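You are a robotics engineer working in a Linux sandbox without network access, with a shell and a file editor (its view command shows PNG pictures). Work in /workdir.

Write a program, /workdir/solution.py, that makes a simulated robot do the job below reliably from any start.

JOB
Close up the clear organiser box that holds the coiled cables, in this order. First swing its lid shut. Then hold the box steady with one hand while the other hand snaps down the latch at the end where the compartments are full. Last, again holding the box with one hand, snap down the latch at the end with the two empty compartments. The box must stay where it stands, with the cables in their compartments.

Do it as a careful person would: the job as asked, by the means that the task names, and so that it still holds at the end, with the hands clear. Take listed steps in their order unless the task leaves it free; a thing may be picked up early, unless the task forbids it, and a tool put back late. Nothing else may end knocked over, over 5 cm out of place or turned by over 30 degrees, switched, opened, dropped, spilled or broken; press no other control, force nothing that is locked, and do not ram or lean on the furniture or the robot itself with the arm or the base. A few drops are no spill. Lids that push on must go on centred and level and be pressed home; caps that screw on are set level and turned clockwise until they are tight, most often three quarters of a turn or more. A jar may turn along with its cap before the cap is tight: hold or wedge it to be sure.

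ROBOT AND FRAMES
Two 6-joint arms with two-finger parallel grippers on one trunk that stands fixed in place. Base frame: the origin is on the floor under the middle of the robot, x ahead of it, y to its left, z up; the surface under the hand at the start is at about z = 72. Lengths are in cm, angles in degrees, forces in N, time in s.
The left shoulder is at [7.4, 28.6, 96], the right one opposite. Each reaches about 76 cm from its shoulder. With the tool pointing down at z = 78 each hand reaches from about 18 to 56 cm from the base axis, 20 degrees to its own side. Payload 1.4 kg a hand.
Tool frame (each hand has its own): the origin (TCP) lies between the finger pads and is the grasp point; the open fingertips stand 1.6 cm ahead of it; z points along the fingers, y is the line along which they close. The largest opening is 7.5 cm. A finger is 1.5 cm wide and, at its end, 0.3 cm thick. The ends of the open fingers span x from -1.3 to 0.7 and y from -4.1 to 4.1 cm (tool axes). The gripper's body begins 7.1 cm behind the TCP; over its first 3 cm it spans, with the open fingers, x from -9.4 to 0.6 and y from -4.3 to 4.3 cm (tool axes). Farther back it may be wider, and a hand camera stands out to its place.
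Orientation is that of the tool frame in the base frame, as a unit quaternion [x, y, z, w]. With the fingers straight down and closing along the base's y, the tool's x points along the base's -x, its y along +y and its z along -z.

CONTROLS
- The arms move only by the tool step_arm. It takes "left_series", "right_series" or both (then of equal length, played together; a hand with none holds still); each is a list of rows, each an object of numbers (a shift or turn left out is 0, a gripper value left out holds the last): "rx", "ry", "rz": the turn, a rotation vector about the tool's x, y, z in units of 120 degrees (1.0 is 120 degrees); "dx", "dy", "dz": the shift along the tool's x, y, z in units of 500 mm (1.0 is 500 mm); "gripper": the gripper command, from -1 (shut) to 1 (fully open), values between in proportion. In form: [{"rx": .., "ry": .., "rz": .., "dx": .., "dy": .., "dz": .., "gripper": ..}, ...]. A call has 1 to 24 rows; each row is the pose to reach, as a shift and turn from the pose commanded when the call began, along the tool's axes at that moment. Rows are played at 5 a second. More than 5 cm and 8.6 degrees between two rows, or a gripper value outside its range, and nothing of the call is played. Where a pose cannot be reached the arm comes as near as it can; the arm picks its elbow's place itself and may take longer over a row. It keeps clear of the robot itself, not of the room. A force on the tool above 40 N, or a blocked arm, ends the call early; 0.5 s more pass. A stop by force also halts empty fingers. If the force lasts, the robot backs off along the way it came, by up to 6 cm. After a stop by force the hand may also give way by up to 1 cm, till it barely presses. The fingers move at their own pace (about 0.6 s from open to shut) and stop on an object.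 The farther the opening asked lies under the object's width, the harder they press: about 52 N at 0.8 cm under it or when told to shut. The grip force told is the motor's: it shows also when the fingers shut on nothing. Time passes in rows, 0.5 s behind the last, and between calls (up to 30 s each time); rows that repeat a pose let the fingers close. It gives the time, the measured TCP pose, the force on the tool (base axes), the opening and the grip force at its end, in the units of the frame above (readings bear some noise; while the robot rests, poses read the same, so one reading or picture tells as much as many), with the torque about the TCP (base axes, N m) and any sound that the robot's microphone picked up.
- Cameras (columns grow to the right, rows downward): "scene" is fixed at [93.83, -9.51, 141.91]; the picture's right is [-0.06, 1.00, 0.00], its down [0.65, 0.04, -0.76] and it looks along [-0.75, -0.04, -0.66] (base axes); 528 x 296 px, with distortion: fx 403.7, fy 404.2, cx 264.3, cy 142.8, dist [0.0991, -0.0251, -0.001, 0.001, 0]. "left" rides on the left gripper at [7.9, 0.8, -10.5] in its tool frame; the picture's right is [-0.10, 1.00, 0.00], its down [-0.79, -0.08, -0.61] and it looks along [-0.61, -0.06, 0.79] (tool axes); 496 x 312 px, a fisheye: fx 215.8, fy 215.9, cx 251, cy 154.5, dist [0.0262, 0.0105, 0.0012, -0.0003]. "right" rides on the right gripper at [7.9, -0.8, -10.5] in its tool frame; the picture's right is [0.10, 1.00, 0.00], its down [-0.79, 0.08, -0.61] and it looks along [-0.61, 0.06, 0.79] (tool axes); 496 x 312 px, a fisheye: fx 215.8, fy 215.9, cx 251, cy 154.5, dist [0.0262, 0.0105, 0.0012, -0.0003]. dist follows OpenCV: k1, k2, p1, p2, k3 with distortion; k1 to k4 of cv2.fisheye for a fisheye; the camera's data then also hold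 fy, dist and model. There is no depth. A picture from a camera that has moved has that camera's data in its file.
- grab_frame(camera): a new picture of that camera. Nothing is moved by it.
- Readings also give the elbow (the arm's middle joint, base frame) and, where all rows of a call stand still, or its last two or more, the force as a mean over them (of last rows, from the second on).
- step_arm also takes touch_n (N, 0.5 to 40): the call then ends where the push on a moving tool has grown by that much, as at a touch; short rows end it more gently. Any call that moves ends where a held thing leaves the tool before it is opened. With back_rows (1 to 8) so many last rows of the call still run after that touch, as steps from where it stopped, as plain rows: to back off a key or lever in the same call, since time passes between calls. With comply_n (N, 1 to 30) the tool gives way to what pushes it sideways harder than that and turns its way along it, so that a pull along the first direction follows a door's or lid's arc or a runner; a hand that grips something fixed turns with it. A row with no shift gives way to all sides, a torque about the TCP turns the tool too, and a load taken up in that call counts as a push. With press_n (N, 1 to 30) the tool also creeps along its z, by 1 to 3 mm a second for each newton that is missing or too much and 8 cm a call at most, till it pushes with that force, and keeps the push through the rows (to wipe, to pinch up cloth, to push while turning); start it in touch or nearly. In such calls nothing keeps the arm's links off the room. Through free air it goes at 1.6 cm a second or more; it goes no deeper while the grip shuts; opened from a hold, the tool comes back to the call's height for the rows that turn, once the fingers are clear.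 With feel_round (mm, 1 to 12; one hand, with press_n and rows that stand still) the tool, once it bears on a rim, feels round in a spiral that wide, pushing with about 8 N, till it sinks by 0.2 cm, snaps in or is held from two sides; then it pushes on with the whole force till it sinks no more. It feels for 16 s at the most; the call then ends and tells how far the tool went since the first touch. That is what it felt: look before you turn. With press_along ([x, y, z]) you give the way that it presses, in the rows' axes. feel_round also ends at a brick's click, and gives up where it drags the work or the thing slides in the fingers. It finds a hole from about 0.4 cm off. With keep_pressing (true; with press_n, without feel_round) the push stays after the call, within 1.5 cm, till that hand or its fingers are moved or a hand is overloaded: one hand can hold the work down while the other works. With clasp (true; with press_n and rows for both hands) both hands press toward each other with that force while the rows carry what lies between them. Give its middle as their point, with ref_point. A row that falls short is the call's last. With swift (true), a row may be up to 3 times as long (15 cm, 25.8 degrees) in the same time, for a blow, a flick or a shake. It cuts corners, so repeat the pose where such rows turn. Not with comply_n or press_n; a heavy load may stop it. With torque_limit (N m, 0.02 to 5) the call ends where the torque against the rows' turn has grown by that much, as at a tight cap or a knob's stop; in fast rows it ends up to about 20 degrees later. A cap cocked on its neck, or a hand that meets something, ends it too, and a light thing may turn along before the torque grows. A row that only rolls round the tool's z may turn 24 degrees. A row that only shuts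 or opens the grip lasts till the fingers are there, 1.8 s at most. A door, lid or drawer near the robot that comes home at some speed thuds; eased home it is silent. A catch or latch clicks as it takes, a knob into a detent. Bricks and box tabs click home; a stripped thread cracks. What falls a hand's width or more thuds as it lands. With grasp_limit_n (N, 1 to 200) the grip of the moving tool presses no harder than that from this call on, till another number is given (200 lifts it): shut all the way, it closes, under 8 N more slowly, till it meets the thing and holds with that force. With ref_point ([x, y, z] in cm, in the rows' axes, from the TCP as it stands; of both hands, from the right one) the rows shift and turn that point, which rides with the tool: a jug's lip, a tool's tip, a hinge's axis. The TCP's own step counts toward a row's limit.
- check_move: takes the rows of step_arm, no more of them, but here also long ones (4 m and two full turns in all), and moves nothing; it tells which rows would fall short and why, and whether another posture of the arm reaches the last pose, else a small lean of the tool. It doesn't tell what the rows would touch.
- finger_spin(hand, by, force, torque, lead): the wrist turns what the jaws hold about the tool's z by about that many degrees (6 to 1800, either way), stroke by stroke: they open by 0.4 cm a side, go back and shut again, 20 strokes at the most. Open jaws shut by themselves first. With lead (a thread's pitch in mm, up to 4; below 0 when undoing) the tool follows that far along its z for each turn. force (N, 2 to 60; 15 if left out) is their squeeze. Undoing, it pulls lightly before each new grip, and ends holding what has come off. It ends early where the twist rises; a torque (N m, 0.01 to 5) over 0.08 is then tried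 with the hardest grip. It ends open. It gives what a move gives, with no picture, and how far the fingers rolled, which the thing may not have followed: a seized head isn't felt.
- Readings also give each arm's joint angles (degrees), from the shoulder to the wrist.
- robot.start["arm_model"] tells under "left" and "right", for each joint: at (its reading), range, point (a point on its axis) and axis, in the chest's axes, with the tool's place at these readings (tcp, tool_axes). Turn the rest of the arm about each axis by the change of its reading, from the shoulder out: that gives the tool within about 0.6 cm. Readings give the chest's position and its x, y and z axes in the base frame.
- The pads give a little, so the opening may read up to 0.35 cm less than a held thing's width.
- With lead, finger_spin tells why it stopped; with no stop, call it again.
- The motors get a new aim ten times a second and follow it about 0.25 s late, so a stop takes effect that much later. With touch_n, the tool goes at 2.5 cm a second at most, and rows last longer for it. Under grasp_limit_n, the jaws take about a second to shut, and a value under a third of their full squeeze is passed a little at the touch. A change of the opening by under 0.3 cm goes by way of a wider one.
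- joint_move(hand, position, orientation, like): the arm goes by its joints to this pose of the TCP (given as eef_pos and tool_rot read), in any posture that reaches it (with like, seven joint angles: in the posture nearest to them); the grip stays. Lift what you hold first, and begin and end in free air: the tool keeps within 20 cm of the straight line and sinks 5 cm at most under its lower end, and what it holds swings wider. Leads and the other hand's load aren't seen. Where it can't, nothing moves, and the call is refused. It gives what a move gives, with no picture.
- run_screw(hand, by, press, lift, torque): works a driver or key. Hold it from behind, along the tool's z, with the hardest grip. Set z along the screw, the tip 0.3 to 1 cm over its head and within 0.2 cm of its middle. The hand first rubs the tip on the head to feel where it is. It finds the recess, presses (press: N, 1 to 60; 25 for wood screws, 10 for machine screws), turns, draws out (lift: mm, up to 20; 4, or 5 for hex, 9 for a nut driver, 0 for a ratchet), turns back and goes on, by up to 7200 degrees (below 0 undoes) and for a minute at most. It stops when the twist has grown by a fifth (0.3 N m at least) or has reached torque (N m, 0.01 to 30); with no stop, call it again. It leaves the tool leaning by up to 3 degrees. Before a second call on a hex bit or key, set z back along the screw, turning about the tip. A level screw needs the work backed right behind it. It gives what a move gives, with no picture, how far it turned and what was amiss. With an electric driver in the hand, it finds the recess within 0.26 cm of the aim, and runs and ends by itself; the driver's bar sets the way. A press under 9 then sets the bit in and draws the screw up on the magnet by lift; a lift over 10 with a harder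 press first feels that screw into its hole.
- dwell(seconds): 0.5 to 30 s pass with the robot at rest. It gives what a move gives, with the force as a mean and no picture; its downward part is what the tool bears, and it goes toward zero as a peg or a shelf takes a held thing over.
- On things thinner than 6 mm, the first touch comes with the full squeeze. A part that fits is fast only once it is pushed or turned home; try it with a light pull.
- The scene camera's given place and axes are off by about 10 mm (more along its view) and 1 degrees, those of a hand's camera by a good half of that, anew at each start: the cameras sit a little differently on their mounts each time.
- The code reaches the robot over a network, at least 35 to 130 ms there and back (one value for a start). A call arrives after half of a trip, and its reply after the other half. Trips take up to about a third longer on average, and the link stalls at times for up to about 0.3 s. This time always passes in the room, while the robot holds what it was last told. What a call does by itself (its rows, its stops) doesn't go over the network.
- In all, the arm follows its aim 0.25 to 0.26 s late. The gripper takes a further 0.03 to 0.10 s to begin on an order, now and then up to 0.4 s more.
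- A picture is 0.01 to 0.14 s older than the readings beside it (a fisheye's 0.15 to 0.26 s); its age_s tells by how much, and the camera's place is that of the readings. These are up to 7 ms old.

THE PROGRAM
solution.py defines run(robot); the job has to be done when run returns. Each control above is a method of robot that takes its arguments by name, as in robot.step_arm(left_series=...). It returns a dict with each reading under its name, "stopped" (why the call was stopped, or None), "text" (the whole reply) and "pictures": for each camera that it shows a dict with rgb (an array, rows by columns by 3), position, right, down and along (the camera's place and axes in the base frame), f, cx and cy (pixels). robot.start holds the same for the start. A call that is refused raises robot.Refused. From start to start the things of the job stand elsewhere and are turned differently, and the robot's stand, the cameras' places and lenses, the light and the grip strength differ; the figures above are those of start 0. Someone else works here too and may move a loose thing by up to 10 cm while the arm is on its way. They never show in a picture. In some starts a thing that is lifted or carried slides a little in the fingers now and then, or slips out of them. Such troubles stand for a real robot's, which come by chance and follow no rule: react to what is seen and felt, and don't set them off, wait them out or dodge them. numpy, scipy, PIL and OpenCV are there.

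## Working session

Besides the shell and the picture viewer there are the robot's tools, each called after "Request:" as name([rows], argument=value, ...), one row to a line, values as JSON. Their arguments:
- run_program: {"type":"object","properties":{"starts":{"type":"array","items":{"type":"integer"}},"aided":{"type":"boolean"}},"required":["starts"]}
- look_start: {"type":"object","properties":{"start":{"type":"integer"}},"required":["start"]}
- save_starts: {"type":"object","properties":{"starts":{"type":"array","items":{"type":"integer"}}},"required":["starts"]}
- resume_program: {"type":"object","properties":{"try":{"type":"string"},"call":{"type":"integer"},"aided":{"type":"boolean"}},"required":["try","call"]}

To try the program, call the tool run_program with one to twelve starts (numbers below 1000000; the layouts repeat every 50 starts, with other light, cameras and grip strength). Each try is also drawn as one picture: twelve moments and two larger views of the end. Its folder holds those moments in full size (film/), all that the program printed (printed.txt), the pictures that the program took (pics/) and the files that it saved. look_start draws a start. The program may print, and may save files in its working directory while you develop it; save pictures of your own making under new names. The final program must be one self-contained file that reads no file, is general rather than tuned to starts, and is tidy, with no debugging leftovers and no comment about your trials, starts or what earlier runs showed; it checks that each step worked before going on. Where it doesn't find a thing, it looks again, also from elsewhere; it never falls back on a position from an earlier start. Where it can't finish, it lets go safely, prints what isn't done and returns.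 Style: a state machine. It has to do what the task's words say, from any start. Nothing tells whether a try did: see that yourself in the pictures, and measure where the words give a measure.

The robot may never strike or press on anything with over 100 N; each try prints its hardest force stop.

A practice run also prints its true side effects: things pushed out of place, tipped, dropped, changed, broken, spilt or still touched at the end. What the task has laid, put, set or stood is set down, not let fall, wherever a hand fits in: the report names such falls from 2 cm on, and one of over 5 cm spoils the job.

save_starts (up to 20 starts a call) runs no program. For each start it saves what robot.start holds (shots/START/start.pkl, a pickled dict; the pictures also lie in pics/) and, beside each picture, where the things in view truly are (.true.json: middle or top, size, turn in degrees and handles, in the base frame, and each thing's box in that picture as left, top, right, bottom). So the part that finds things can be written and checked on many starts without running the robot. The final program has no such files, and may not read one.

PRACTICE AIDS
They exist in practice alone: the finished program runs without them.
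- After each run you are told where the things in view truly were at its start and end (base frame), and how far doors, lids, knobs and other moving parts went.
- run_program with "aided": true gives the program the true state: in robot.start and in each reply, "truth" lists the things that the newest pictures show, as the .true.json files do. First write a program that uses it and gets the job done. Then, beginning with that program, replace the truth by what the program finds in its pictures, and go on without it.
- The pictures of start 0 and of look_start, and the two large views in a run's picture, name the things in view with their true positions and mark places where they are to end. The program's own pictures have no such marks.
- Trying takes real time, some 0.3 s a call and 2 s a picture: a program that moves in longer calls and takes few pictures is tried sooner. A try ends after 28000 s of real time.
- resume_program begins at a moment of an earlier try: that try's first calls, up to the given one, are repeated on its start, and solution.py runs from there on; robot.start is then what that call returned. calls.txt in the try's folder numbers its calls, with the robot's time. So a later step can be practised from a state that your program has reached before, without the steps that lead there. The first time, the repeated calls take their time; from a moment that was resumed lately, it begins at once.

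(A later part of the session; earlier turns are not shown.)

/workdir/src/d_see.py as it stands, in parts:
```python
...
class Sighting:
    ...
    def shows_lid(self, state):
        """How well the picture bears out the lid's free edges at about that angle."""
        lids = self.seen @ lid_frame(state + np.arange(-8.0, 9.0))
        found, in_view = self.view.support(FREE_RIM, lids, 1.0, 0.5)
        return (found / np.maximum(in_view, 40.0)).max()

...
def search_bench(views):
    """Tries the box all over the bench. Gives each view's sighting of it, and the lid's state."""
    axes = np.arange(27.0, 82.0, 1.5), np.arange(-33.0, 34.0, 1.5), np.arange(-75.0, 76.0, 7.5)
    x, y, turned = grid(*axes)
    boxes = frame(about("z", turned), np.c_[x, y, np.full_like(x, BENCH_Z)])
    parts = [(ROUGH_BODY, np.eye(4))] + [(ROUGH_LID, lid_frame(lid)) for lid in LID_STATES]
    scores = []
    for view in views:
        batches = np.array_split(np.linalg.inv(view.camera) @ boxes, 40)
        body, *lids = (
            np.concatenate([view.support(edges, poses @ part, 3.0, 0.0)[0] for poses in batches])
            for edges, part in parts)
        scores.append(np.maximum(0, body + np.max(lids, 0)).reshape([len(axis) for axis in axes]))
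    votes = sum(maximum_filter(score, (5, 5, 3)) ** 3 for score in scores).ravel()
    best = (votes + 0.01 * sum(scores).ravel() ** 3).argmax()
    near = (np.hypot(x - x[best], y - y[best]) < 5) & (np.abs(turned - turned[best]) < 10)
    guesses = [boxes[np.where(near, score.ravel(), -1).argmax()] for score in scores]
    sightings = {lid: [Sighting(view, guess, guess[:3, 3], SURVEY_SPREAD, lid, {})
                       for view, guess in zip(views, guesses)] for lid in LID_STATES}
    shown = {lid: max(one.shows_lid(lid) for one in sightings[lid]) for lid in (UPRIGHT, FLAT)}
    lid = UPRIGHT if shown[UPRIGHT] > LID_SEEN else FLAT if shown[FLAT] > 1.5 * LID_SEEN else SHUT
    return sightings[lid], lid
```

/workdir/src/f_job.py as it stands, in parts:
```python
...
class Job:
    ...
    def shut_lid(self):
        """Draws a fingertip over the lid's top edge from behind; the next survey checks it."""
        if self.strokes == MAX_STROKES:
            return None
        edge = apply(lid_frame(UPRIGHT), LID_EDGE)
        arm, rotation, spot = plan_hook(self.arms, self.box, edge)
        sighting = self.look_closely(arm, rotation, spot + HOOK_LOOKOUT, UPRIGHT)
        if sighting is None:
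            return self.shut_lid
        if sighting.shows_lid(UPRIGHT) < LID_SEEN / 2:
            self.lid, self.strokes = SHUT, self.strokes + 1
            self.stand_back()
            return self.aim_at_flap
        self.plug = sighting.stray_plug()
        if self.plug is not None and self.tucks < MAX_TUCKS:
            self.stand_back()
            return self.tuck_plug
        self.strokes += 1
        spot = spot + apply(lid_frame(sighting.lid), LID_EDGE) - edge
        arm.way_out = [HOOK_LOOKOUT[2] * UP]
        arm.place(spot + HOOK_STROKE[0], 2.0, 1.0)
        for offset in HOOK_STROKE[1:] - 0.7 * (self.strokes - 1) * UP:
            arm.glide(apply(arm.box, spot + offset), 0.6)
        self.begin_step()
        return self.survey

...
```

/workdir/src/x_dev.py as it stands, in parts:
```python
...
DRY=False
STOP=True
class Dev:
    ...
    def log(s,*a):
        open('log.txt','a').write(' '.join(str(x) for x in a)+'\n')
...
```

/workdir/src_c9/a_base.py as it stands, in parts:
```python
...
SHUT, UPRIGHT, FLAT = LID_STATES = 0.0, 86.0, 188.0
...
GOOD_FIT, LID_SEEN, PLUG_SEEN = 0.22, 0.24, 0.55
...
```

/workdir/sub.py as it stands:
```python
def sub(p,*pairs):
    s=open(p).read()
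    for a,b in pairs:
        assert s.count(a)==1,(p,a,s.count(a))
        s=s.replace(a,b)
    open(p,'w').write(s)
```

```bash
cd /workdir && grep -v "^     press" runs/042_start269/log.txt | cut -c1-220; grep -v "^     press" runs/042_start303/log.txt | cut -c1-220; python - <<'E'
import glob,re
import numpy as np
V=[]
for f in sorted(glob.glob('runs/0[34]*_start*/log.txt')):
    for l in open(f):
        if l.startswith('   survey'):
            V.append((max(map(float,re.findall(r'fl(\S+)',l))),f[5:-8],re.findall(r'fl(\S+)',l),re.findall(r'q(\S+)',l)))
V.sort(reverse=True)
for v in V[:12]:print(*v)
print(len(V))
E
```

```text
== prepare 16.3 [86.2, None, None] d[0. 0.] 0 p
   survey [70.2 -7.7] -21 q0.46 u0.02 fl0.24 f0.13 | [69.  0.] -16 q0.12 u0.01 fl0.32 f0.00 | [65.1 -5. ] -15 q0.58 u0.47 fl0.01 f0.30 |
== survey 20.0 [86.2, None, None] d[0. 0.] 0 p [65.55 -5.21] -16.0 true [67.53 -3.86] -15.0 lid 86.0 full 0.43
   see 7 right q 0.38 lid 89 u0.52 chg [0.73 3.29 0.67] vs true [-0.78  1.47  0.67] skew [ 3.5 -4.1 -0.6] tilt 50 e82
== shut_lid 38.7 [86.2, None, 88.0] d[0. 0.] 0 p0,0,0
   see 8 right q 0.39 lid 89 u0.50 chg [-0.39 -0.73  1.41] vs true [-1.19  0.74  1.41] skew [ 3.5 -4.6 -0.8] tilt 55 e81
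   PLUG None [-5.59 -0.91  1.4 ] 161.0
      step_arm 56.0 None ['heard: thud']
== shut_lid 56.0 [-0.0, None, 88.0] d[0.1  0.03] 0 p-1,-1,0
   survey [70.3 -8.4] -21 q0.44 u0.03 fl0.41 f0.09 | [71.9 -7.1] -27 q0.17 u-0.06 fl0.04 f0.02 | [64.8 -4.8] -15 q0.33 u0.06 fl0.02 f0.15 |
!! the lid lies flat on the bench, where no finger gets behind it
== survey 64.1 [-0.0, None, 88.0] d[0.1  0.03] 0 p-1,-1,0 [67.25 -6.41] -17.8 true [67.63 -3.86] -15.0 lid 188.0 full 0.69
== prepare 64.1 [-0.0, None, 88.0] d[0.1  0.03] 0 p-1,-1,0
   survey [72.  -7.9] -14 q0.28 u0.15 fl0.41 f0.01 | [72.8 -4.5] -15 q0.36 u-0.01 fl0.21 f0.16 | [65.  -4.9] -15 q0.33 u0.07 fl0.01 f0.16 |
!! the lid lies flat on the bench, where no finger gets behind it
== survey 75.3 [-0.0, None, 88.0] d[0.1  0.03] 0 p-1,-1,0 [67.38 -5.06] -14.9 true [67.63 -3.86] -15.0 lid 188.0 full 1.02
== prepare 75.3 [-0.0, None, 88.0] d[0.1  0.03] 0 p-1,-1,0
   survey [69.  -6.9] -17 q0.39 u0.13 fl0.04 f0.15 | [71.9 -2.5] -16 q0.37 u0.01 fl0.09 f0.08 | [65.1 -4.8] -15 q0.40 u0.08 fl0.01 f0.24 |
== survey 87.5 [-0.0, None, 88.0] d[0.1  0.03] 0 p-1,-1,0 [66.64 -4.85] -15.7 true [67.63 -3.86] -15.0 lid 0.0 full 1.48
END 87.5 [-0.0, None, 88.0] d[0.1  0.03] 0 p-1,-1,0
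== prepare 16.8 [86.3, None, None] d[0. 0.] 0 p0,0,0
   survey [55.1  1.7] -15 q0.46 u0.36 fl0.05 f0.10 | [52.1  0.1] -18 q0.44 u0.35 fl0.03 f0.10 | [54.4  2.3] -12 q0.52 u0.53 fl-0.01 f0.27 |
== survey 20.8 [86.3, None, None] d[0. 0.] 0 p0,0,0 [54.25  2.  ] -13.1 true [54.33  2.34] -15.0 lid 86.0 full 0.47
   see 7 left q 0.61 lid 84 u0.52 chg [ 0.61 -0.36  0.93] vs true [ 0.62 -0.68  0.93] skew [-0.8  0.1 -0.6] tilt 45 e83
   PLUG None [-5.68 -0.94  1.5 ] 161.0
      step_arm 47.6 None ['heard: thud']
== shut_lid 47.6 [-0.0, 88.0, None] d[0. 0.] 0 p0,-1,0
   survey [55.5  1.1] -15 q0.36 u0.08 fl-0.00 f0.04 | [51.9  0.2] -18 q0.32 u-0.01 fl0.04 f0.04 | [54.   2.3] -13 q0.46 u0.26 fl-0.02 f0.15 |
== survey 56.2 [-0.0, 88.0, None] d[0. 0.] 0 p0,-1,0 [54.05  2.13] -13.2 true [54.33  2.34] -15.0 lid 86.0 full 0.70
   see 11 left q 0.44 lid 85 u0.00 chg [ 2.23 -0.45  1.58] vs true [ 2.02 -0.66  1.58] skew [ 0.4  3.8 -1.2] tilt 45 e83
== shut_lid 74.3 [-0.0, 88.0, None] d[0. 0.] 0 p0,-1,0
   see 12 left q 0.39 lid 85 u0.01 chg [ 1.12 -0.33  1.57] vs true [ 3.15 -0.95  1.57] skew [ 2.1  6.5 -1.3] tilt 50 e83
== shut_lid 85.2 [-0.0, 88.0, None] d[0. 0.] 0 p0,-1,0
END 85.2 [-0.0, 88.0, None] d[0. 0.] 0 p0,-1,0
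0.45 042_start315 ['-0.01', '0.45', '0.10'] ['0.38', '0.36', '0.52']
0.41 042_start269 ['0.41', '0.21', '0.01'] ['0.28', '0.36', '0.33']
0.41 042_start269 ['0.41', '0.04', '0.02'] ['0.44', '0.17', '0.33']
0.39 036_start219 ['0.39', '0.23', '-0.00'] ['0.27', '0.33', '0.44']
0.38 038_start269 ['0.38', '0.23', '0.01'] ['0.24', '0.35', '0.33']
0.37 042_start307 ['0.37', '-0.02', '0.00'] ['0.19', '0.47', '0.48']
0.36 038_start269 ['0.36', '0.22', '0.00'] ['0.26', '0.35', '0.35']
0.35 033_start119 ['0.35', '0.09', '0.02'] ['0.27', '0.32', '0.39']
0.33 038_start269 ['0.24', '0.33', '0.01'] ['0.46', '0.12', '0.58']
0.33 036_start219 ['0.25', '0.33', '0.00'] ['0.38', '0.10', '0.60']
0.32 042_start269 ['0.24', '0.32', '0.01'] ['0.46', '0.12', '0.58']
0.31 034_start65 ['0.00', '0.31', '0.06'] ['0.45', '0.34', '0.20']
158
```

```bash
cd /workdir && python - <<'E'
from sub import sub
sub('src/d_see.py',
('''    shown = {lid: max(one.shows_lid(lid) for one in sightings[lid]) for lid in (UPRIGHT, FLAT)}
    lid = UPRIGHT if shown[UPRIGHT] > LID_SEEN else FLAT if shown[FLAT] > 1.5 * LID_SEEN else SHUT
''','''    upright, flat = ([one.shows_lid(lid) for one in sightings[lid]] for lid in (UPRIGHT, FLAT))
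    lid = UPRIGHT if max(upright) > LID_SEEN else FLAT if np.median(flat) > 1.3 * LID_SEEN else SHUT
'''))
sub('src/f_job.py',
('''            self.lid, self.strokes = SHUT, self.strokes + 1
''','''            self.lid, self.seen_close, self.strokes = SHUT, False, self.strokes + 1
'''))
E
sed -i 's/^STOP=True/STOP=False/' src/x_dev.py; grep -v "^     press" runs/041_start387/log.txt | cut -c1-200 | sed -n 3,24p; grep -v "^     press" runs/041_start437/log.txt | cut -c1-200 | sed -n 4,32p
```

```text
== survey 20.3 [86.4, None, None] d[0. 0.] 0 p0,0 [59.17  3.76] -14.8 true [59.63  4.04] -15.0 lid 86.0 full 0.67
   see 7 left q 0.60 lid 84 u0.57 chg [1.19 0.25 1.11] vs true [ 0.82 -0.13  1.11] skew [ 0.6  0.8 -0.8] tilt 55 e85
   PLUG 0.29999999999995985 [-6.98  0.06  3.2 ] 136.0
== shut_lid 39.7 [86.4, 88.0, None] d[0. 0.] 0 p0,0,0
   see 8 left q 0.50 lid 83 u0.54 chg [-0.66 -0.2   0.86] vs true [ 0.16 -0.33  0.86] skew [-1.2 -0.2 -1.8] tilt 30 e96
   tuck [-10.77   0.32   5.35] [-6.98  0.06  3.2 ] 136.0 [86.4, 88.0, 88.0] d[0. 0.] 0 p0,0,0
   steps 2.2/0.30 1.8/0.13 1.4/0.09 1.0/0.13 0.6/-0.01 0.2/-0.03 -0.2/-0.01 -0.6/-0.02 -1.0/0.37 -1.4/0.75 0.3/-0.42 [86.4, 88.0, 88.0] d[0. 0.] 0 p0,0,0
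   FELT [ 0.   -0.   -0.65] at [-11.28   0.47  -0.15] [ 0.27  0.03 -1.57] e110 [86.4, 88.0, 88.0] d[0. 0.] 0 p0,0,0
   tuck [-9.57  0.33  3.32] [-6.98  0.06  3.2 ] 136.0 [86.4, 88.0, 88.0] d[0. 0.] 0 p0,0,0
   tuck [-8.36  0.38  3.39] [-6.98  0.06  3.2 ] 136.0 [86.4, 88.0, 88.0] d[0. 0.] 0 p0,0,0
   tuck [-7.24  0.24  3.44] [-6.69 -0.28  3.1 ] 146.0 [86.5, 88.0, 88.0] d[0.1  0.03] 0 p0,-1,-1
   tuck [-6.42  0.29  3.33] [-6.69 -0.17  3.1 ] 147.0 [87.6, 88.0, 88.0] d[0.82 0.02] 1 p0,-3,-2
   tuck [-5.64  0.27  3.43] [-6.77 -0.17  3.1 ] 147.0 [89.2, 88.0, 88.0] d[1.43 0.08] 2 p1,-4,-3
== tuck_plug 79.7 [89.2, 88.0, 88.0] d[1.43 0.08] 2 p1,-4,-3
   survey [61.6  2.2] -15 q0.44 u0.22 fl0.17 f0.09 | [61.7  5.3] -10 q0.54 u0.44 fl0.03 f0.20 | [60.3  3.2] -12 q0.58 u0.43 fl0.00 f0.35 |
== survey 88.1 [89.3, 88.0, 88.0] d[1.43 0.08] 2 p1,-4,-3 [60.6   3.45] -12.0 true [61.03  3.75] -13.0 lid 86.0 full 1.31
   see 12 left q 0.61 lid 86 u0.65 chg [1.36 0.2  1.05] vs true [ 1.01 -0.17  1.05] skew [ 0.1  0.7 -1.9] tilt 55 e83
   PLUG 0.09999999999996056 [-6.89 -0.1   3.  ] 141.0
== shut_lid 104.7 [89.3, 88.0, 88.0] d[1.43 0.08] 2 p1,-4,-3
   see 13 left q 0.50 lid 87 u0.45 chg [-0.87 -0.09  0.65] vs true [ 0.14 -0.28  0.65] skew [-1.  -1.  -2.3] tilt 30 e92
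   tuck [-10.68   0.08   5.34] [-6.89 -0.1   3.  ] 141.0 [89.3, 88.0, 88.0] d[1.43 0.08] 2 p1,-4,-3
   steps 2.2/0.04 1.8/-0.16 1.4/-0.17 1.0/0.00 0.6/-0.13 0.2/-0.10 -0.2/-0.05 -0.6/0.20 -1.0/0.57 -1.4/0.94 0.5/-0.55 [89.3, 88.0, 88.0] d[1.43 0.08] 2 p1,-4,-3
   see 7 left q 0.53 lid 84 u0.56 chg [ 1.94 -1.04  0.66] vs true [ 0.93 -0.33  0.66] skew [-0.  -0.3 -0.7] tilt 50 e83
== shut_lid 40.1 [86.4, 88.0, None] d[0. 0.] 0 p0,0,0
   see 8 left q 0.56 lid 83 u0.57 chg [0.49 0.55 0.89] vs true [1.43 0.21 0.89] skew [-0.3  1.2 -0.7] tilt 55 e83
   PLUG 0.24999999999996003 [-6.98  0.06  3.2 ] 136.0
== shut_lid 52.0 [86.4, 88.0, None] d[0. 0.] 0 p0,0,0
   see 9 left q 0.58 lid 84 u0.69 chg [-1.1  -0.65  0.57] vs true [ 0.32 -0.43  0.57] skew [-0.9  0.3 -0.8] tilt 30 e77
   tuck [-10.7    0.37   5.21] [-6.98  0.06  3.2 ] 136.0 [86.4, 88.0, 88.0] d[0. 0.] 0 p0,0,0
   steps 2.2/-0.01 1.8/0.12 1.4/0.09 1.0/-0.03 0.6/-0.02 0.2/-0.01 -0.2/-0.06 -0.6/0.15 -1.0/0.54 -1.4/0.91 0.5/-0.63 [86.4, 88.0, 88.0] d[0. 0.] 0 p0,0,0
   FELT [ 0.    0.   -0.49] at [-10.92   0.35   0.01] [ 0.67  0.09 -3.75] e89 [86.4, 88.0, 88.0] d[0. 0.] 0 p0,0,0
   tuck [-9.48  0.24  3.41] [-6.98  0.06  3.2 ] 136.0 [86.4, 88.0, 88.0] d[0. 0.] 0 p0,0,0
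   tuck [-8.44  0.23  3.46] [-6.98  0.06  3.2 ] 136.0 [86.4, 88.0, 88.0] d[0. 0.] 0 p0,0,0
   tuck [-7.33  0.26  3.49] [-6.35 -0.39  3.1 ] 148.0 [86.4, 88.0, 88.0] d[0. 0.] 0 p0,0,0
   tuck [-6.39  0.33  3.42] [-5.68 -0.94  1.8 ] 162.0 [86.4, 88.0, 88.0] d[0. 0.] 0 p0,0,0
   tuck [-5.53  0.16  3.6 ] [-5.68 -0.94  1.8 ] 162.0 [86.4, 88.0, 88.0] d[0. 0.] 0 p0,0,0
== tuck_plug 86.7 [86.4, 88.0, 88.0] d[0. 0.] 0 p0,0,0
   survey [60.5  3. ] -17 q0.47 u0.25 fl0.11 f0.13 | [61.2  5.7] -14 q0.49 u0.30 fl0.04 f0.05 | [58.2  5.2] -15 q0.57 u0.43 fl-0.02 f0.32 |
== survey 94.7 [86.4, 88.0, 88.0] d[0. 0.] 0 p0,0,0 [58.78  5.04] -15.4 true [59.63  4.04] -15.0 lid 86.0 full 1.02
   see 13 left q 0.54 lid 84 u0.58 chg [ 2.05 -1.11  0.65] vs true [ 0.96 -0.37  0.65] skew [-0.  -0.2 -0.9] tilt 50 e84
== shut_lid 111.4 [86.4, 88.0, 88.0] d[0. 0.] 0 p0,0,0
   see 14 left q 0.57 lid 83 u0.60 chg [0.42 0.54 0.89] vs true [1.38 0.17 0.89] skew [-0.2  1.  -0.6] tilt 55 e83
   PLUG None [-5.68 -0.94  1.8 ] 162.0
      step_arm 128.0 None ['heard: thud']
== shut_lid 128.0 [-0.0, 88.0, 88.0] d[0. 0.] 0 p0,0,0
   survey [60.8  2.7] -16 q0.44 u0.04 fl0.02 f0.06 | [61.1  5.8] -15 q0.43 u0.01 fl0.04 f0.03 | [58.2  4.8] -15 q0.41 u0.09 fl-0.02 f0.12 |
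== survey 136.1 [-0.0, 88.0, 88.0] d[0. 0.] 0 p0,0,0 [59.22  4.59] -15.2 true [59.63  4.04] -15.0 lid 0.0 full 1.22
   see 18 left q 0.44 lid -0 u0.03 chg [ 0.53 -0.8   0.32] vs true [-0.02 -0.38  0.32] skew [-0.4 -1.1 -1.9] tilt 30 e94
   steps 2.2/0.18 1.8/-0.11 1.4/-0.04 1.0/0.03 0.6/0.05 0.2/0.05 -0.2/0.27 -0.6/0.62 -1.0/0.99 1.0/-0.27 [-0.0, 88.0, 88.0] d[0. 0.] 0 p0,0,0
   FELT [ 0.    0.   -0.01] at [-5.16  5.54  3.74] [ 1.17 -0.45 -3.81] e80 [-0.0, 88.0, 88.0] d[0. 0.] 0 p0,0,0
   see 19 left q 0.45 lid -0 u0.02 chg [0.01 0.06 0.03] vs true [-0.01 -0.32  0.33] skew [-0.6 -1.5 -1.6] tilt 30 e92
```

```bash
cd /workdir && sh build.sh x_dev.py && grep -n "^STOP\|^DRY" solution.py
```

```text
1141:DRY=False
1142:STOP=False
```

Request:
run_program(starts=[319,369,366,370,364,353,357,300,301,309,330,338], aided=true)

```text
start 319: the program ran to its end; ended at 245 s after 149 calls; force stops 0; side effects: none; picture: runs/043_start319/film.png
truly, at the start (base frame, cm): organiser box lid middle [74.0, -5.6, 81.3], turned to 86.2 degrees (shut 0.0, open 200.0); clear organiser box middle [67.3, -3.8, 73.3], turned -105.0 degrees; coiled ivory cable small plug middle [61.9, -3.3, 73.4], turned 161.0 degrees; right bench drawer middle [31.5, -24.2, 59.3], slid to 0.0 (shut 0.0, open 36.0)
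truly, at the end (base frame, cm): organiser box lid middle [67.7, -3.9, 75.3], turned to -0.0 degrees (shut 0.0, open 200.0); clear organiser box middle [67.5, -3.8, 73.3], turned -105.0 degrees; right organiser box latch middle [59.9, -7.6, 74.4], turned to 0.0 degrees (shut 0.0, open 110.0); right white pillow middle [22.9, -73.2, 79.4]; right bench drawer middle [31.5, -24.2, 59.3], slid to 0.0 (shut 0.0, open 36.0); red cable middle [69.0, -44.5, 72.2]
truly, parts that move: organiser box lid turns from 0 (shut) to 200 (open) degrees: 86.2 at the start, -0 to 86.2 on the way, -0 at the end; right bench drawer slides from 0 (shut) to 360 (open) mm: 0 at the start, 0 to 0 on the way, 0 at the end; fan speed dial turns from 0 (shut) to 240 (open) degrees: 0 at the start, 0 to 0 on the way, 0 at the end; right organiser box latch turns from 0 (shut) to 110 (open) degrees: 88 at the start, 0 to 88 on the way, 0 at the end; left bench drawer slides from 0 (shut) to 360 (open) mm: 0 at the start, 0 to 0 on the way, 0 at the end; left organiser box latch turns from 0 (shut) to 110 (open) degrees: 88 at the start, 0 to 88 on the way, 0 at the end
The box is closed up.

start 369: the program ran to its end; ended at 416 s after 262 calls; force stops 0; side effects: coil plug c was pushed out of place; picture: runs/043_start369/film.png
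truly, at the start (base frame, cm): organiser box lid middle [74.0, -5.6, 81.3], turned to 86.2 degrees (shut 0.0, open 200.0); clear organiser box middle [67.3, -3.8, 73.3], turned -105.0 degrees; right bench drawer middle [31.5, -24.2, 59.3], slid to 0.0 (shut 0.0, open 36.0); coiled ivory cable small plug middle [61.9, -3.3, 73.4], turned 161.0 degrees
truly, at the end (base frame, cm): organiser box lid middle [69.5, -5.7, 75.3], turned to -0.0 degrees (shut 0.0, open 200.0); clear organiser box middle [69.4, -5.6, 73.3], turned -113.0 degrees; right organiser box latch middle [61.3, -8.3, 74.4], turned to 0.0 degrees (shut 0.0, open 110.0); right white pillow middle [22.9, -73.2, 79.4]; red cable middle [69.0, -44.5, 72.2]
truly, parts that move: organiser box lid turns from 0 (shut) to 200 (open) degrees: 86.2 at the start, -0 to 86.2 on the way, -0 at the end; right bench drawer slides from 0 (shut) to 360 (open) mm: 0 at the start, 0 to 0 on the way, 0 at the end; fan speed dial turns from 0 (shut) to 240 (open) degrees: 0 at the start, 0 to 0 on the way, 0 at the end; right organiser box latch turns from 0 (shut) to 110 (open) degrees: 88 at the start, -0 to 88 on the way, 0 at the end; left bench drawer slides from 0 (shut) to 360 (open) mm: 0 at the start, 0 to 0 on the way, 0 at the end; left organiser box latch turns from 0 (shut) to 110 (open) degrees: 88 at the start, 0 to 88 on the way, 0 at the end
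Setback: the latch has not snapped
Setback: the latch has not snapped
The box is closed up.

start 366: the program ran to its end; ended at 223 s after 139 calls; force stops 0; side effects: none; picture: runs/043_start366/film.png
truly, at the start (base frame, cm): organiser box lid middle [69.0, -0.5, 81.3], turned to 86.5 degrees (shut 0.0, open 200.0); clear organiser box middle [62.2, 1.3, 73.3], turned -105.0 degrees; coiled ivory cable small plug middle [56.7, 1.7, 73.5], turned 163.0 degrees; right bench drawer middle [28.0, -20.7, 59.3], slid to 0.0 (shut 0.0, open 36.0); front left coiled white cable wide plug middle [59.6, 8.9, 73.4], turned 18.0 degrees
truly, at the end (base frame, cm): organiser box lid middle [62.7, 1.2, 75.3], turned to -0.0 degrees (shut 0.0, open 200.0); clear organiser box middle [62.5, 1.3, 73.3], turned -105.0 degrees; right organiser box latch middle [54.9, -2.5, 74.4], turned to 0.0 degrees (shut 0.0, open 110.0); right white pillow middle [19.4, -69.7, 79.4]; red cable middle [65.5, -41.0, 72.2]
truly, parts that move: organiser box lid turns from 0 (shut) to 200 (open) degrees: 86.5 at the start, -0 to 86.5 on the way, -0 at the end; right bench drawer slides from 0 (shut) to 360 (open) mm: 0 at the start, 0 to 0 on the way, 0 at the end; left bench drawer slides from 0 (shut) to 360 (open) mm: 0 at the start, 0 to 0 on the way, 0 at the end; left organiser box latch turns from 0 (shut) to 110 (open) degrees: 88 at the start, -0 to 88 on the way, 0 at the end; right organiser box latch turns from 0 (shut) to 110 (open) degrees: 88 at the start, -0 to 88 on the way, 0 at the end
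The box is closed up.

start 370: the program ran to its end; ended at 220 s after 133 calls; force stops 0; side effects: none; picture: runs/043_start370/film.png
truly, at the start (base frame, cm): organiser box lid middle [68.5, -2.1, 81.3], turned to 86.3 degrees (shut 0.0, open 200.0); clear organiser box middle [61.7, -0.3, 73.3], turned -105.0 degrees; coiled ivory cable small plug middle [56.3, 0.3, 74.0], turned 159.0 degrees; front left coiled white cable wide plug middle [59.1, 7.6, 73.4], turned 14.0 degrees; front left coiled white cable middle [60.7, 6.7, 72.7]; coiled ivory cable middle [58.8, 0.7, 72.8]; front left coiled white cable small plug middle [62.5, 8.3, 73.4], turned 19.0 degrees; coiled ivory cable wide plug middle [60.4, -0.5, 73.5], turned -172.0 degrees; right bench drawer middle [28.0, -27.8, 59.3], slid to 0.0 (shut 0.0, open 36.0)
truly, at the end (base frame, cm): organiser box lid middle [62.1, -0.5, 75.3], turned to -0.0 degrees (shut 0.0, open 200.0); clear organiser box middle [61.9, -0.5, 73.3], turned -105.0 degrees; right organiser box latch middle [54.3, -4.2, 74.4], turned to 0.0 degrees (shut 0.0, open 110.0); red cable middle [65.5, -48.0, 72.2]
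truly, parts that move: organiser box lid turns from 0 (shut) to 200 (open) degrees: 86.3 at the start, -0 to 86.3 on the way, -0 at the end; right bench drawer slides from 0 (shut) to 360 (open) mm: 0 at the start, 0 to 0 on the way, 0 at the end; left bench drawer slides from 0 (shut) to 360 (open) mm: 0 at the start, 0 to 0 on the way, 0 at the end; left organiser box latch turns from 0 (shut) to 110 (open) degrees: 88 at the start, -0 to 88 on the way, 0 at the end; right organiser box latch turns from 0 (shut) to 110 (open) degrees: 88 at the start, -0 to 88 on the way, 0 at the end
The box is closed up.

start 364: the program ran to its end; ended at 226 s after 139 calls; force stops 0; side effects: none; picture: runs/043_start364/film.png
truly, at the start (base frame, cm): organiser box lid middle [59.9, -0.2, 81.3], turned to 86.2 degrees (shut 0.0, open 200.0); clear organiser box middle [53.9, -3.7, 73.3], turned -60.0 degrees; front left coiled white cable wide plug middle [46.5, 0.0, 73.4], turned 61.0 degrees; coiled ivory cable small plug middle [49.6, -7.1, 73.5], turned -154.0 degrees; front left coiled white cable small plug middle [48.4, 3.0, 73.3], turned 61.0 degrees; front left coiled white cable middle [48.2, 0.5, 72.7]; back left coiled white cable small plug middle [51.1, 4.3, 73.4], turned 157.0 degrees; coiled ivory cable middle [51.1, -5.1, 72.7]; coiled ivory cable wide plug middle [53.0, -4.7, 73.5], turned -125.0 degrees; back left coiled white cable middle [53.4, 4.1, 72.7]; back left coiled white cable wide plug middle [54.3, 2.5, 73.4], turned 159.0 degrees; back middle coiled white cable wide plug middle [55.8, -3.1, 73.4], turned 71.0 degrees; back middle coiled white cable small plug middle [56.6, 0.2, 73.5], turned 74.0 degrees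; back middle coiled white cable middle [57.0, -2.1, 72.7]
truly, at the end (base frame, cm): organiser box lid middle [54.2, -3.4, 75.3], turned to -0.0 degrees (shut 0.0, open 200.0); clear organiser box middle [54.1, -3.5, 73.3], turned -60.0 degrees; left organiser box latch middle [45.7, -1.8, 74.4], turned to 0.0 degrees (shut 0.0, open 110.0); right bench drawer middle [49.4, -34.9, 59.3], slid to 0.0 (shut 0.0, open 36.0); coiled ivory cable small plug middle [49.8, -6.9, 73.5], turned -155.0 degrees; left bench drawer middle [49.4, 24.8, 59.3], slid to 0.0 (shut 0.0, open 36.0)
truly, parts that move: organiser box lid turns from 0 (shut) to 200 (open) degrees: 86.2 at the start, -0 to 86.2 on the way, -0 at the end; left bench drawer slides from 0 (shut) to 360 (open) mm: 0 at the start, 0 to 0 on the way, 0 at the end; right organiser box latch turns from 0 (shut) to 110 (open) degrees: 88 at the start, 0 to 88 on the way, 0 at the end; right bench drawer slides from 0 (shut) to 360 (open) mm: 0 at the start, 0 to 0 on the way, 0 at the end; left organiser box latch turns from 0 (shut) to 110 (open) degrees: 88 at the start, -0 to 88 on the way, 0 at the end
The box is closed up.

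start 353: the program ran to its end; ended at 217 s after 133 calls; force stops 0; side effects: none; picture: runs/043_start353/film.png
truly, at the start (base frame, cm): organiser box lid middle [60.8, 0.6, 81.3], turned to 86.3 degrees (shut 0.0, open 200.0); clear organiser box middle [54.1, 2.4, 73.3], turned -105.0 degrees; coiled ivory cable small plug middle [48.6, 2.9, 73.5], turned 161.0 degrees; front left coiled white cable wide plug middle [51.5, 10.1, 73.4], turned 16.0 degrees; coiled ivory cable middle [51.1, 3.3, 72.7]; front left coiled white cable middle [53.1, 9.4, 72.7]; coiled ivory cable wide plug middle [52.7, 2.4, 73.3], turned -167.0 degrees; front left coiled white cable small plug middle [54.8, 11.0, 73.4], turned 20.0 degrees; back middle coiled white cable wide plug middle [55.9, 1.4, 73.3], turned 28.0 degrees; back left coiled white cable small plug middle [58.1, 10.8, 73.3], turned 90.0 degrees; back left coiled white cable wide plug middle [58.6, 6.4, 73.9], turned 109.0 degrees; back middle coiled white cable middle [57.5, 1.2, 72.8]; back middle coiled white cable small plug middle [59.1, 3.0, 73.5], turned 21.0 degrees; back left coiled white cable middle [59.2, 8.1, 72.7]
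truly, at the end (base frame, cm): organiser box lid middle [54.5, 2.1, 75.3], turned to -0.0 degrees (shut 0.0, open 200.0); clear organiser box middle [54.4, 2.2, 73.3], turned -105.0 degrees; left organiser box latch middle [49.6, 9.2, 74.4], turned to 0.0 degrees (shut 0.0, open 110.0); right organiser box latch middle [46.8, -1.6, 74.4], turned to 0.0 degrees (shut 0.0, open 110.0); red cable middle [65.5, -48.0, 72.2]; front left coiled white cable wide plug middle [51.8, 9.8, 73.3], turned 20.0 degrees; front left coiled white cable small plug middle [55.2, 10.8, 73.4], turned 13.0 degrees; front left coiled white cable middle [53.3, 9.2, 72.7]; back left coiled white cable small plug middle [58.4, 10.6, 73.4], turned 89.0 degrees; right white pillow middle [19.4, -76.8, 79.4]
truly, parts that move: organiser box lid turns from 0 (shut) to 200 (open) degrees: 86.3 at the start, -0 to 86.3 on the way, -0 at the end; right bench drawer slides from 0 (shut) to 360 (open) mm: 0 at the start, 0 to 0 on the way, 0 at the end; left bench drawer slides from 0 (shut) to 360 (open) mm: 0 at the start, 0 to 0 on the way, 0 at the end; left organiser box latch turns from 0 (shut) to 110 (open) degrees: 88 at the start, -0 to 88 on the way, 0 at the end; right organiser box latch turns from 0 (shut) to 110 (open) degrees: 88 at the start, -0 to 88 on the way, 0 at the end
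The box is closed up.

start 357: the program ran to its end; ended at 258 s after 145 calls; force stops 0; side effects: none; picture: runs/043_start357/film.png
truly, at the start (base frame, cm): organiser box lid middle [47.4, 6.8, 81.3], turned to 86.1 degrees (shut 0.0, open 200.0); clear organiser box middle [40.7, 8.6, 73.3], turned -105.0 degrees; front left coiled white cable wide plug middle [38.1, 16.4, 73.4], turned 16.0 degrees; coiled ivory cable small plug middle [35.3, 9.2, 73.5], turned 160.0 degrees; front left coiled white cable middle [39.7, 15.6, 72.7]; coiled ivory cable middle [37.7, 9.6, 72.7]; front left coiled white cable small plug middle [41.6, 17.2, 73.3], turned 16.0 degrees; coiled ivory cable wide plug middle [39.3, 8.8, 73.3], turned -166.0 degrees; back left coiled white cable small plug middle [44.4, 16.3, 73.5], turned 111.0 degrees; back middle coiled white cable wide plug middle [42.5, 7.7, 73.3], turned 25.0 degrees; back left coiled white cable wide plug middle [45.3, 12.7, 73.4], turned 114.0 degrees; back middle coiled white cable small plug middle [45.3, 9.5, 73.5], turned 31.0 degrees; back left coiled white cable middle [45.9, 14.5, 72.7]; back middle coiled white cable middle [44.1, 7.5, 72.7]
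truly, at the end (base frame, cm): organiser box lid middle [41.0, 8.4, 75.3], turned to -0.0 degrees (shut 0.0, open 200.0); clear organiser box middle [40.8, 8.5, 73.3], turned -104.0 degrees; left organiser box latch middle [36.0, 15.5, 74.4], turned to 0.0 degrees (shut 0.0, open 110.0); right organiser box latch middle [33.2, 4.6, 74.4], turned to 0.0 degrees (shut 0.0, open 110.0); red cable middle [58.4, -48.0, 72.2]; front left coiled white cable small plug middle [42.0, 16.9, 73.4], turned 7.0 degrees; front left coiled white cable wide plug middle [38.2, 16.0, 73.3], turned 20.0 degrees; back left coiled white cable small plug middle [44.5, 16.2, 73.4], turned 110.0 degrees; front left coiled white cable middle [39.7, 15.5, 72.7]; back left coiled white cable middle [45.9, 14.4, 72.7]; red cable small plug middle [64.1, -49.8, 72.7], turned 160.0 degrees; back left coiled white cable wide plug middle [45.4, 12.7, 73.4], turned 116.0 degrees; coiled ivory cable small plug middle [35.4, 9.0, 73.5], turned 161.0 degrees; coiled ivory cable middle [37.8, 9.4, 72.7]; coiled ivory cable wide plug middle [39.4, 8.6, 73.3], turned -165.0 degrees; back middle coiled white cable small plug middle [45.5, 9.3, 73.3], turned 29.0 degrees
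truly, parts that move: organiser box lid turns from 0 (shut) to 200 (open) degrees: 86.1 at the start, -0 to 86.1 on the way, -0 at the end; right bench drawer slides from 0 (shut) to 360 (open) mm: 0 at the start, 0 to 0 on the way, 0 at the end; left organiser box latch turns from 0 (shut) to 110 (open) degrees: 88 at the start, 0 to 88 on the way, 0 at the end; left bench drawer slides from 0 (shut) to 360 (open) mm: 0 at the start, 0 to 0 on the way, 0 at the end; right organiser box latch turns from 0 (shut) to 110 (open) degrees: 88 at the start, -0 to 88 on the way, 0 at the end
The box is closed up.

start 300: the program ran to its end; ended at 247 s after 142 calls; force stops 0; side effects: none; picture: runs/043_start300/film.png
truly, at the start (base frame, cm): organiser box lid middle [53.7, -16.9, 81.3], turned to 86.3 degrees (shut 0.0, open 200.0); clear organiser box middle [46.9, -15.1, 73.3], turned -105.0 degrees; coiled ivory cable small plug middle [41.5, -14.5, 73.6], turned 160.0 degrees; front left coiled white cable wide plug middle [44.4, -7.4, 73.4], turned 17.0 degrees; coiled ivory cable wide plug middle [45.6, -15.2, 73.5], turned -172.0 degrees; coiled ivory cable middle [44.0, -14.1, 72.7]; front left coiled white cable middle [45.9, -8.1, 72.7]; front left coiled white cable small plug middle [47.8, -6.5, 73.4], turned 17.0 degrees; back middle coiled white cable wide plug middle [48.7, -16.1, 73.4], turned 26.0 degrees; back left coiled white cable small plug middle [50.7, -7.5, 73.5], turned 111.0 degrees; back middle coiled white cable middle [50.3, -16.2, 72.7]; back middle coiled white cable small plug middle [51.7, -14.3, 73.5], turned 29.0 degrees; back left coiled white cable wide plug middle [51.6, -11.0, 73.4], turned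 113.0 degrees; back left coiled white cable middle [52.1, -9.2, 72.7]; right bench drawer middle [24.5, -31.3, 59.3], slid to 0.0 (shut 0.0, open 36.0)
truly, at the end (base frame, cm): organiser box lid middle [47.3, -15.4, 75.3], turned to -0.0 degrees (shut 0.0, open 200.0); clear organiser box middle [47.1, -15.4, 73.3], turned -105.0 degrees; left organiser box latch middle [42.3, -8.3, 74.4], turned to 0.0 degrees (shut 0.0, open 110.0); right organiser box latch middle [39.5, -19.1, 74.4], turned to 0.0 degrees (shut 0.0, open 110.0); coiled ivory cable small plug middle [41.7, -14.8, 73.4], turned 161.0 degrees; coiled ivory cable wide plug middle [45.8, -15.4, 73.4], turned -171.0 degrees; back middle coiled white cable wide plug middle [48.9, -16.3, 73.4], turned 28.0 degrees; coiled ivory cable middle [44.2, -14.3, 72.7]; back middle coiled white cable middle [50.5, -16.4, 72.7]; red cable middle [62.0, -51.6, 72.2]; back middle coiled white cable small plug middle [52.0, -14.7, 73.4], turned 24.0 degrees; back left coiled white cable wide plug middle [51.8, -11.3, 73.4], turned 115.0 degrees; front left coiled white cable wide plug middle [44.6, -7.8, 73.4], turned 20.0 degrees; front left coiled white cable middle [46.1, -8.3, 72.7]; back left coiled white cable middle [52.2, -9.4, 72.7]; red cable small plug middle [67.7, -53.4, 72.7], turned 160.0 degrees
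truly, parts that move: organiser box lid turns from 0 (shut) to 200 (open) degrees: 86.3 at the start, -0 to 86.3 on the way, -0 at the end; right bench drawer slides from 0 (shut) to 360 (open) mm: 0 at the start, 0 to 0 on the way, 0 at the end; left bench drawer slides from 0 (shut) to 360 (open) mm: 0 at the start, 0 to 0 on the way, 0 at the end; left organiser box latch turns from 0 (shut) to 110 (open) degrees: 88 at the start, -0 to 88 on the way, 0 at the end; right organiser box latch turns from 0 (shut) to 110 (open) degrees: 88 at the start, 0 to 88 on the way, 0 at the end
The box is closed up.

start 301: the program ran to its end; ended at 190 s after 121 calls; force stops 0; side effects: none; picture: runs/043_start301/film.png
truly, at the start (base frame, cm): organiser box lid middle [53.6, 14.5, 81.3], turned to 81.4 degrees (shut 0.0, open 200.0); clear organiser box middle [47.4, 16.2, 73.3], turned -105.0 degrees; right organiser box latch middle [50.8, 9.5, 88.6], turned to 88.0 degrees (shut 0.0, open 110.0); red cable middle [65.5, -41.0, 72.2]; right bench drawer middle [28.0, -20.7, 59.3], slid to 0.0 (shut 0.0, open 36.0); front left coiled white cable wide plug middle [44.7, 23.9, 73.4], turned 15.0 degrees; coiled ivory cable small plug middle [41.9, 16.7, 73.6], turned 160.0 degrees; front left coiled white cable middle [46.4, 23.1, 72.7]; front left coiled white cable small plug middle [48.2, 24.8, 73.4], turned 18.0 degrees; coiled ivory cable middle [44.4, 17.1, 72.8]; coiled ivory cable wide plug middle [45.9, 16.3, 73.4], turned -165.0 degrees; back left coiled white cable small plug middle [50.9, 23.4, 73.5], turned 121.0 degrees; back left coiled white cable wide plug middle [52.2, 20.3, 74.1], turned 117.0 degrees; red cable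 small plug middle [71.2, -42.8, 72.7], turned 160.0 degrees; back middle coiled white cable wide plug middle [49.2, 15.2, 73.4], turned 25.0 degrees; back left coiled white cable middle [52.5, 22.0, 72.7]
truly, at the end (base frame, cm): organiser box lid middle [47.6, 16.1, 75.3], turned to -0.0 degrees (shut 0.0, open 200.0); clear organiser box middle [47.4, 16.2, 73.3], turned -104.0 degrees; right organiser box latch middle [39.8, 12.4, 74.4], turned to 0.0 degrees (shut 0.0, open 110.0); front left coiled white cable wide plug middle [44.8, 23.9, 73.4], turned 16.0 degrees; front left coiled white cable small plug middle [48.2, 24.8, 73.4], turned 17.0 degrees; front left coiled white cable middle [46.4, 23.2, 72.7]; back left coiled white cable small plug middle [50.9, 23.5, 73.4], turned 120.0 degrees; coiled ivory cable small plug middle [42.0, 16.7, 73.6], turned 160.0 degrees; coiled ivory cable middle [44.4, 17.1, 72.7]; back left coiled white cable middle [52.5, 22.0, 72.7]; back left coiled white cable wide plug middle [52.3, 20.4, 73.6], turned 122.0 degrees; coiled ivory cable wide plug middle [46.0, 16.4, 73.4], turned -164.0 degrees; back middle coiled white cable wide plug middle [49.2, 15.2, 73.4], turned 26.0 degrees; back middle coiled white cable small plug middle [52.3, 16.9, 73.6], turned 25.0 degrees; back middle coiled white cable middle [50.8, 15.0, 72.7]; right white pillow middle [19.4, -69.7, 79.4]
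truly, parts that move: organiser box lid turns from 0 (shut) to 200 (open) degrees: 81.4 at the start, -0 to 81.4 on the way, -0 at the end; right organiser box latch turns from 0 (shut) to 110 (open) degrees: 88 at the start, -0 to 88 on the way, 0 at the end; right bench drawer slides from 0 (shut) to 360 (open) mm: 0 at the start, 0 to 0 on the way, 0 at the end; left organiser box latch turns from 0 (shut) to 110 (open) degrees: 88 at the start, -0 to 88 on the way, 0 at the end; left bench drawer slides from 0 (shut) to 360 (open) mm: 0 at the start, 0 to 0 on the way, 0 at the end
The box is closed up.

start 309: the program ran to its end; ended at 222 s after 140 calls; force stops 0; side effects: none; picture: runs/043_start309/film.png
truly, at the start (base frame, cm): organiser box lid middle [52.2, -11.3, 81.3], turned to 86.3 degrees (shut 0.0, open 200.0); clear organiser box middle [45.4, -9.5, 73.3], turned -105.0 degrees; coiled ivory cable small plug middle [39.9, -9.1, 73.4], turned 163.0 degrees; front left coiled white cable wide plug middle [42.9, -1.7, 73.4], turned 16.0 degrees; coiled ivory cable wide plug middle [44.1, -9.8, 73.4], turned -172.0 degrees; coiled ivory cable middle [42.5, -8.5, 72.7]; back middle coiled white cable wide plug middle [47.3, -10.2, 73.4], turned 23.0 degrees; front left coiled white cable middle [44.4, -2.5, 72.7]; front left coiled white cable small plug middle [46.3, -0.9, 73.4], turned 17.0 degrees; back middle coiled white cable middle [48.9, -10.7, 72.8]; back left coiled white cable small plug middle [49.1, -2.1, 73.4], turned 117.0 degrees; back middle coiled white cable small plug middle [50.4, -8.8, 73.4], turned 23.0 degrees; back left coiled white cable wide plug middle [49.9, -5.5, 73.5], turned 108.0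 degrees; back left coiled white cable middle [50.6, -3.7, 72.7]
truly, at the end (base frame, cm): organiser box lid middle [45.9, -9.9, 75.3], turned to -0.0 degrees (shut 0.0, open 200.0); clear organiser box middle [45.8, -9.8, 73.3], turned -104.0 degrees; right organiser box latch middle [38.2, -13.7, 74.4], turned to 0.0 degrees (shut 0.0, open 110.0); red cable middle [58.4, -48.0, 72.2]; red cable small plug middle [64.1, -49.8, 72.7], turned 160.0 degrees; coiled ivory cable small plug middle [40.3, -9.5, 73.4], turned 164.0 degrees; coiled ivory cable wide plug middle [44.4, -10.1, 73.4], turned -171.0 degrees; back middle coiled white cable wide plug middle [47.6, -10.5, 73.4], turned 25.0 degrees; coiled ivory cable middle [42.8, -8.8, 72.7]; back middle coiled white cable middle [49.1, -10.9, 72.8]; loose white cable middle [66.9, -55.3, 73.0]; back middle coiled white cable small plug middle [50.9, -9.2, 73.4], turned 18.0 degrees; loose white cable small plug middle [61.9, -63.0, 72.4], turned 152.0 degrees; right lamp switch middle [75.4, -50.5, 81.9], turned to 7.0 degrees (shut -7.0, open 7.0)
truly, parts that move: organiser box lid turns from 0 (shut) to 200 (open) degrees: 86.3 at the start, -0 to 86.3 on the way, -0 at the end; right bench drawer slides from 0 (shut) to 360 (open) mm: 0 at the start, 0 to 0 on the way, 0 at the end; right organiser box latch turns from 0 (shut) to 110 (open) degrees: 88 at the start, -0 to 88 on the way, 0 at the end; left bench drawer slides from 0 (shut) to 360 (open) mm: 0 at the start, 0 to 0 on the way, 0 at the end; right lamp switch turns from -7 (shut) to 7 (open) degrees: 7 at the start, 7 to 7 on the way, 7 at the end; left organiser box latch turns from 0 (shut) to 110 (open) degrees: 88 at the start,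 0 to 88 on the way, 0 at the end
The box is closed up.

start 330: the program ran to its end; ended at 212 s after 133 calls; force stops 0; side effects: none; picture: runs/043_start330/film.png
truly, at the start (base frame, cm): organiser box lid middle [65.4, 1.9, 81.3], turned to 86.2 degrees (shut 0.0, open 200.0); clear organiser box middle [58.7, 3.7, 73.3], turned -105.0 degrees; coiled ivory cable small plug middle [53.2, 4.3, 73.6], turned 160.0 degrees; front left coiled white cable wide plug middle [56.1, 11.4, 73.4], turned 18.0 degrees; front left coiled white cable middle [57.7, 10.6, 72.7]; coiled ivory cable middle [55.7, 4.7, 72.7]; front left coiled white cable small plug middle [59.5, 12.3, 73.4], turned 17.0 degrees; coiled ivory cable wide plug middle [57.3, 3.8, 73.3], turned -166.0 degrees; back left coiled white cable small plug middle [62.4, 11.3, 73.5], turned 112.0 degrees
truly, at the end (base frame, cm): organiser box lid middle [59.2, 3.4, 75.3], turned to -0.0 degrees (shut 0.0, open 200.0); clear organiser box middle [59.0, 3.5, 73.3], turned -106.0 degrees; right organiser box latch middle [51.3, -0.1, 74.4], turned to 0.0 degrees (shut 0.0, open 110.0); red cable middle [62.0, -44.5, 72.2]; red cable small plug middle [67.7, -46.3, 72.7], turned 160.0 degrees; right white pillow middle [15.8, -73.2, 79.4]; front left coiled white cable wide plug middle [56.6, 11.1, 73.4], turned 19.0 degrees
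truly, parts that move: organiser box lid turns from 0 (shut) to 200 (open) degrees: 86.2 at the start, -0 to 86.2 on the way, -0 at the end; right bench drawer slides from 0 (shut) to 360 (open) mm: 0 at the start, 0 to 0 on the way, 0 at the end; left bench drawer slides from 0 (shut) to 360 (open) mm: 0 at the start, 0 to 0 on the way, 0 at the end; left organiser box latch turns from 0 (shut) to 110 (open) degrees: 88 at the start, 0 to 88 on the way, 0 at the end; right organiser box latch turns from 0 (shut) to 110 (open) degrees: 88 at the start, -0 to 88 on the way, 0 at the end
The box is closed up.

start 338: the program ran to its end; ended at 361 s after 209 calls; force stops 0; side effects: none; picture: runs/043_start338/film.png
truly, at the start (base frame, cm): organiser box lid middle [56.4, -14.1, 81.3], turned to 86.3 degrees (shut 0.0, open 200.0); clear organiser box middle [49.7, -12.4, 73.3], turned -105.0 degrees; coiled ivory cable small plug middle [44.3, -11.8, 73.5], turned 160.0 degrees; coiled ivory cable wide plug middle [48.3, -12.2, 73.3], turned -166.0 degrees; coiled ivory cable middle [46.7, -11.4, 72.7]; back middle coiled white cable wide plug middle [51.5, -13.3, 73.4], turned 27.0 degrees; front left coiled white cable wide plug middle [47.1, -4.7, 73.4], turned 19.0 degrees; back middle coiled white cable middle [53.1, -13.5, 72.7]; front left coiled white cable middle [48.7, -5.4, 72.7]; back left coiled white cable wide plug middle [54.3, -8.3, 73.4], turned 113.0 degrees; front left coiled white cable small plug middle [50.5, -3.7, 73.4], turned 18.0 degrees; back left coiled white cable small plug middle [53.4, -4.8, 73.5], turned 112.0 degrees; back left coiled white cable middle [54.9, -6.5, 72.7]; right bench drawer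 middle [28.0, -27.8, 59.3], slid to 0.0 (shut 0.0, open 36.0)
truly, at the end (base frame, cm): organiser box lid middle [49.9, -12.5, 75.3], turned to -0.0 degrees (shut 0.0, open 200.0); clear organiser box middle [49.7, -12.5, 73.3], turned -105.0 degrees; left organiser box latch middle [45.0, -5.4, 74.4], turned to 0.0 degrees (shut 0.0, open 110.0); right organiser box latch middle [42.1, -16.2, 74.4], turned to 0.0 degrees (shut 0.0, open 110.0); coiled ivory cable small plug middle [44.3, -11.9, 73.5], turned 160.0 degrees; coiled ivory cable wide plug middle [48.3, -12.2, 73.3], turned -166.0 degrees; back middle coiled white cable wide plug middle [51.6, -13.5, 73.4], turned 29.0 degrees; coiled ivory cable middle [46.8, -11.4, 72.7]; back middle coiled white cable middle [53.1, -13.5, 72.7]; red cable middle [65.5, -48.0, 72.2]; back middle coiled white cable small plug middle [54.7, -11.8, 73.4], turned 23.0 degrees; back left coiled white cable wide plug middle [54.4, -8.4, 73.4], turned 114.0 degrees; front left coiled white cable wide plug middle [47.3, -4.9, 73.3], turned 21.0 degrees; front left coiled white cable middle [48.8, -5.4, 72.7]
truly, parts that move: organiser box lid turns from 0 (shut) to 200 (open) degrees: 86.3 at the start, -0 to 86.3 on the way, -0 at the end; right bench drawer slides from 0 (shut) to 360 (open) mm: 0 at the start, 0 to 0 on the way, 0 at the end; right organiser box latch turns from 0 (shut) to 110 (open) degrees: 88 at the start, -0 to 88 on the way, 0 at the end; left bench drawer slides from 0 (shut) to 360 (open) mm: 0 at the start, 0 to 0 on the way, 0 at the end; left organiser box latch turns from 0 (shut) to 110 (open) degrees: 88 at the start, 0 to 88 on the way, 0 at the end
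Setback: the latch has not snapped
The box is closed up.
```

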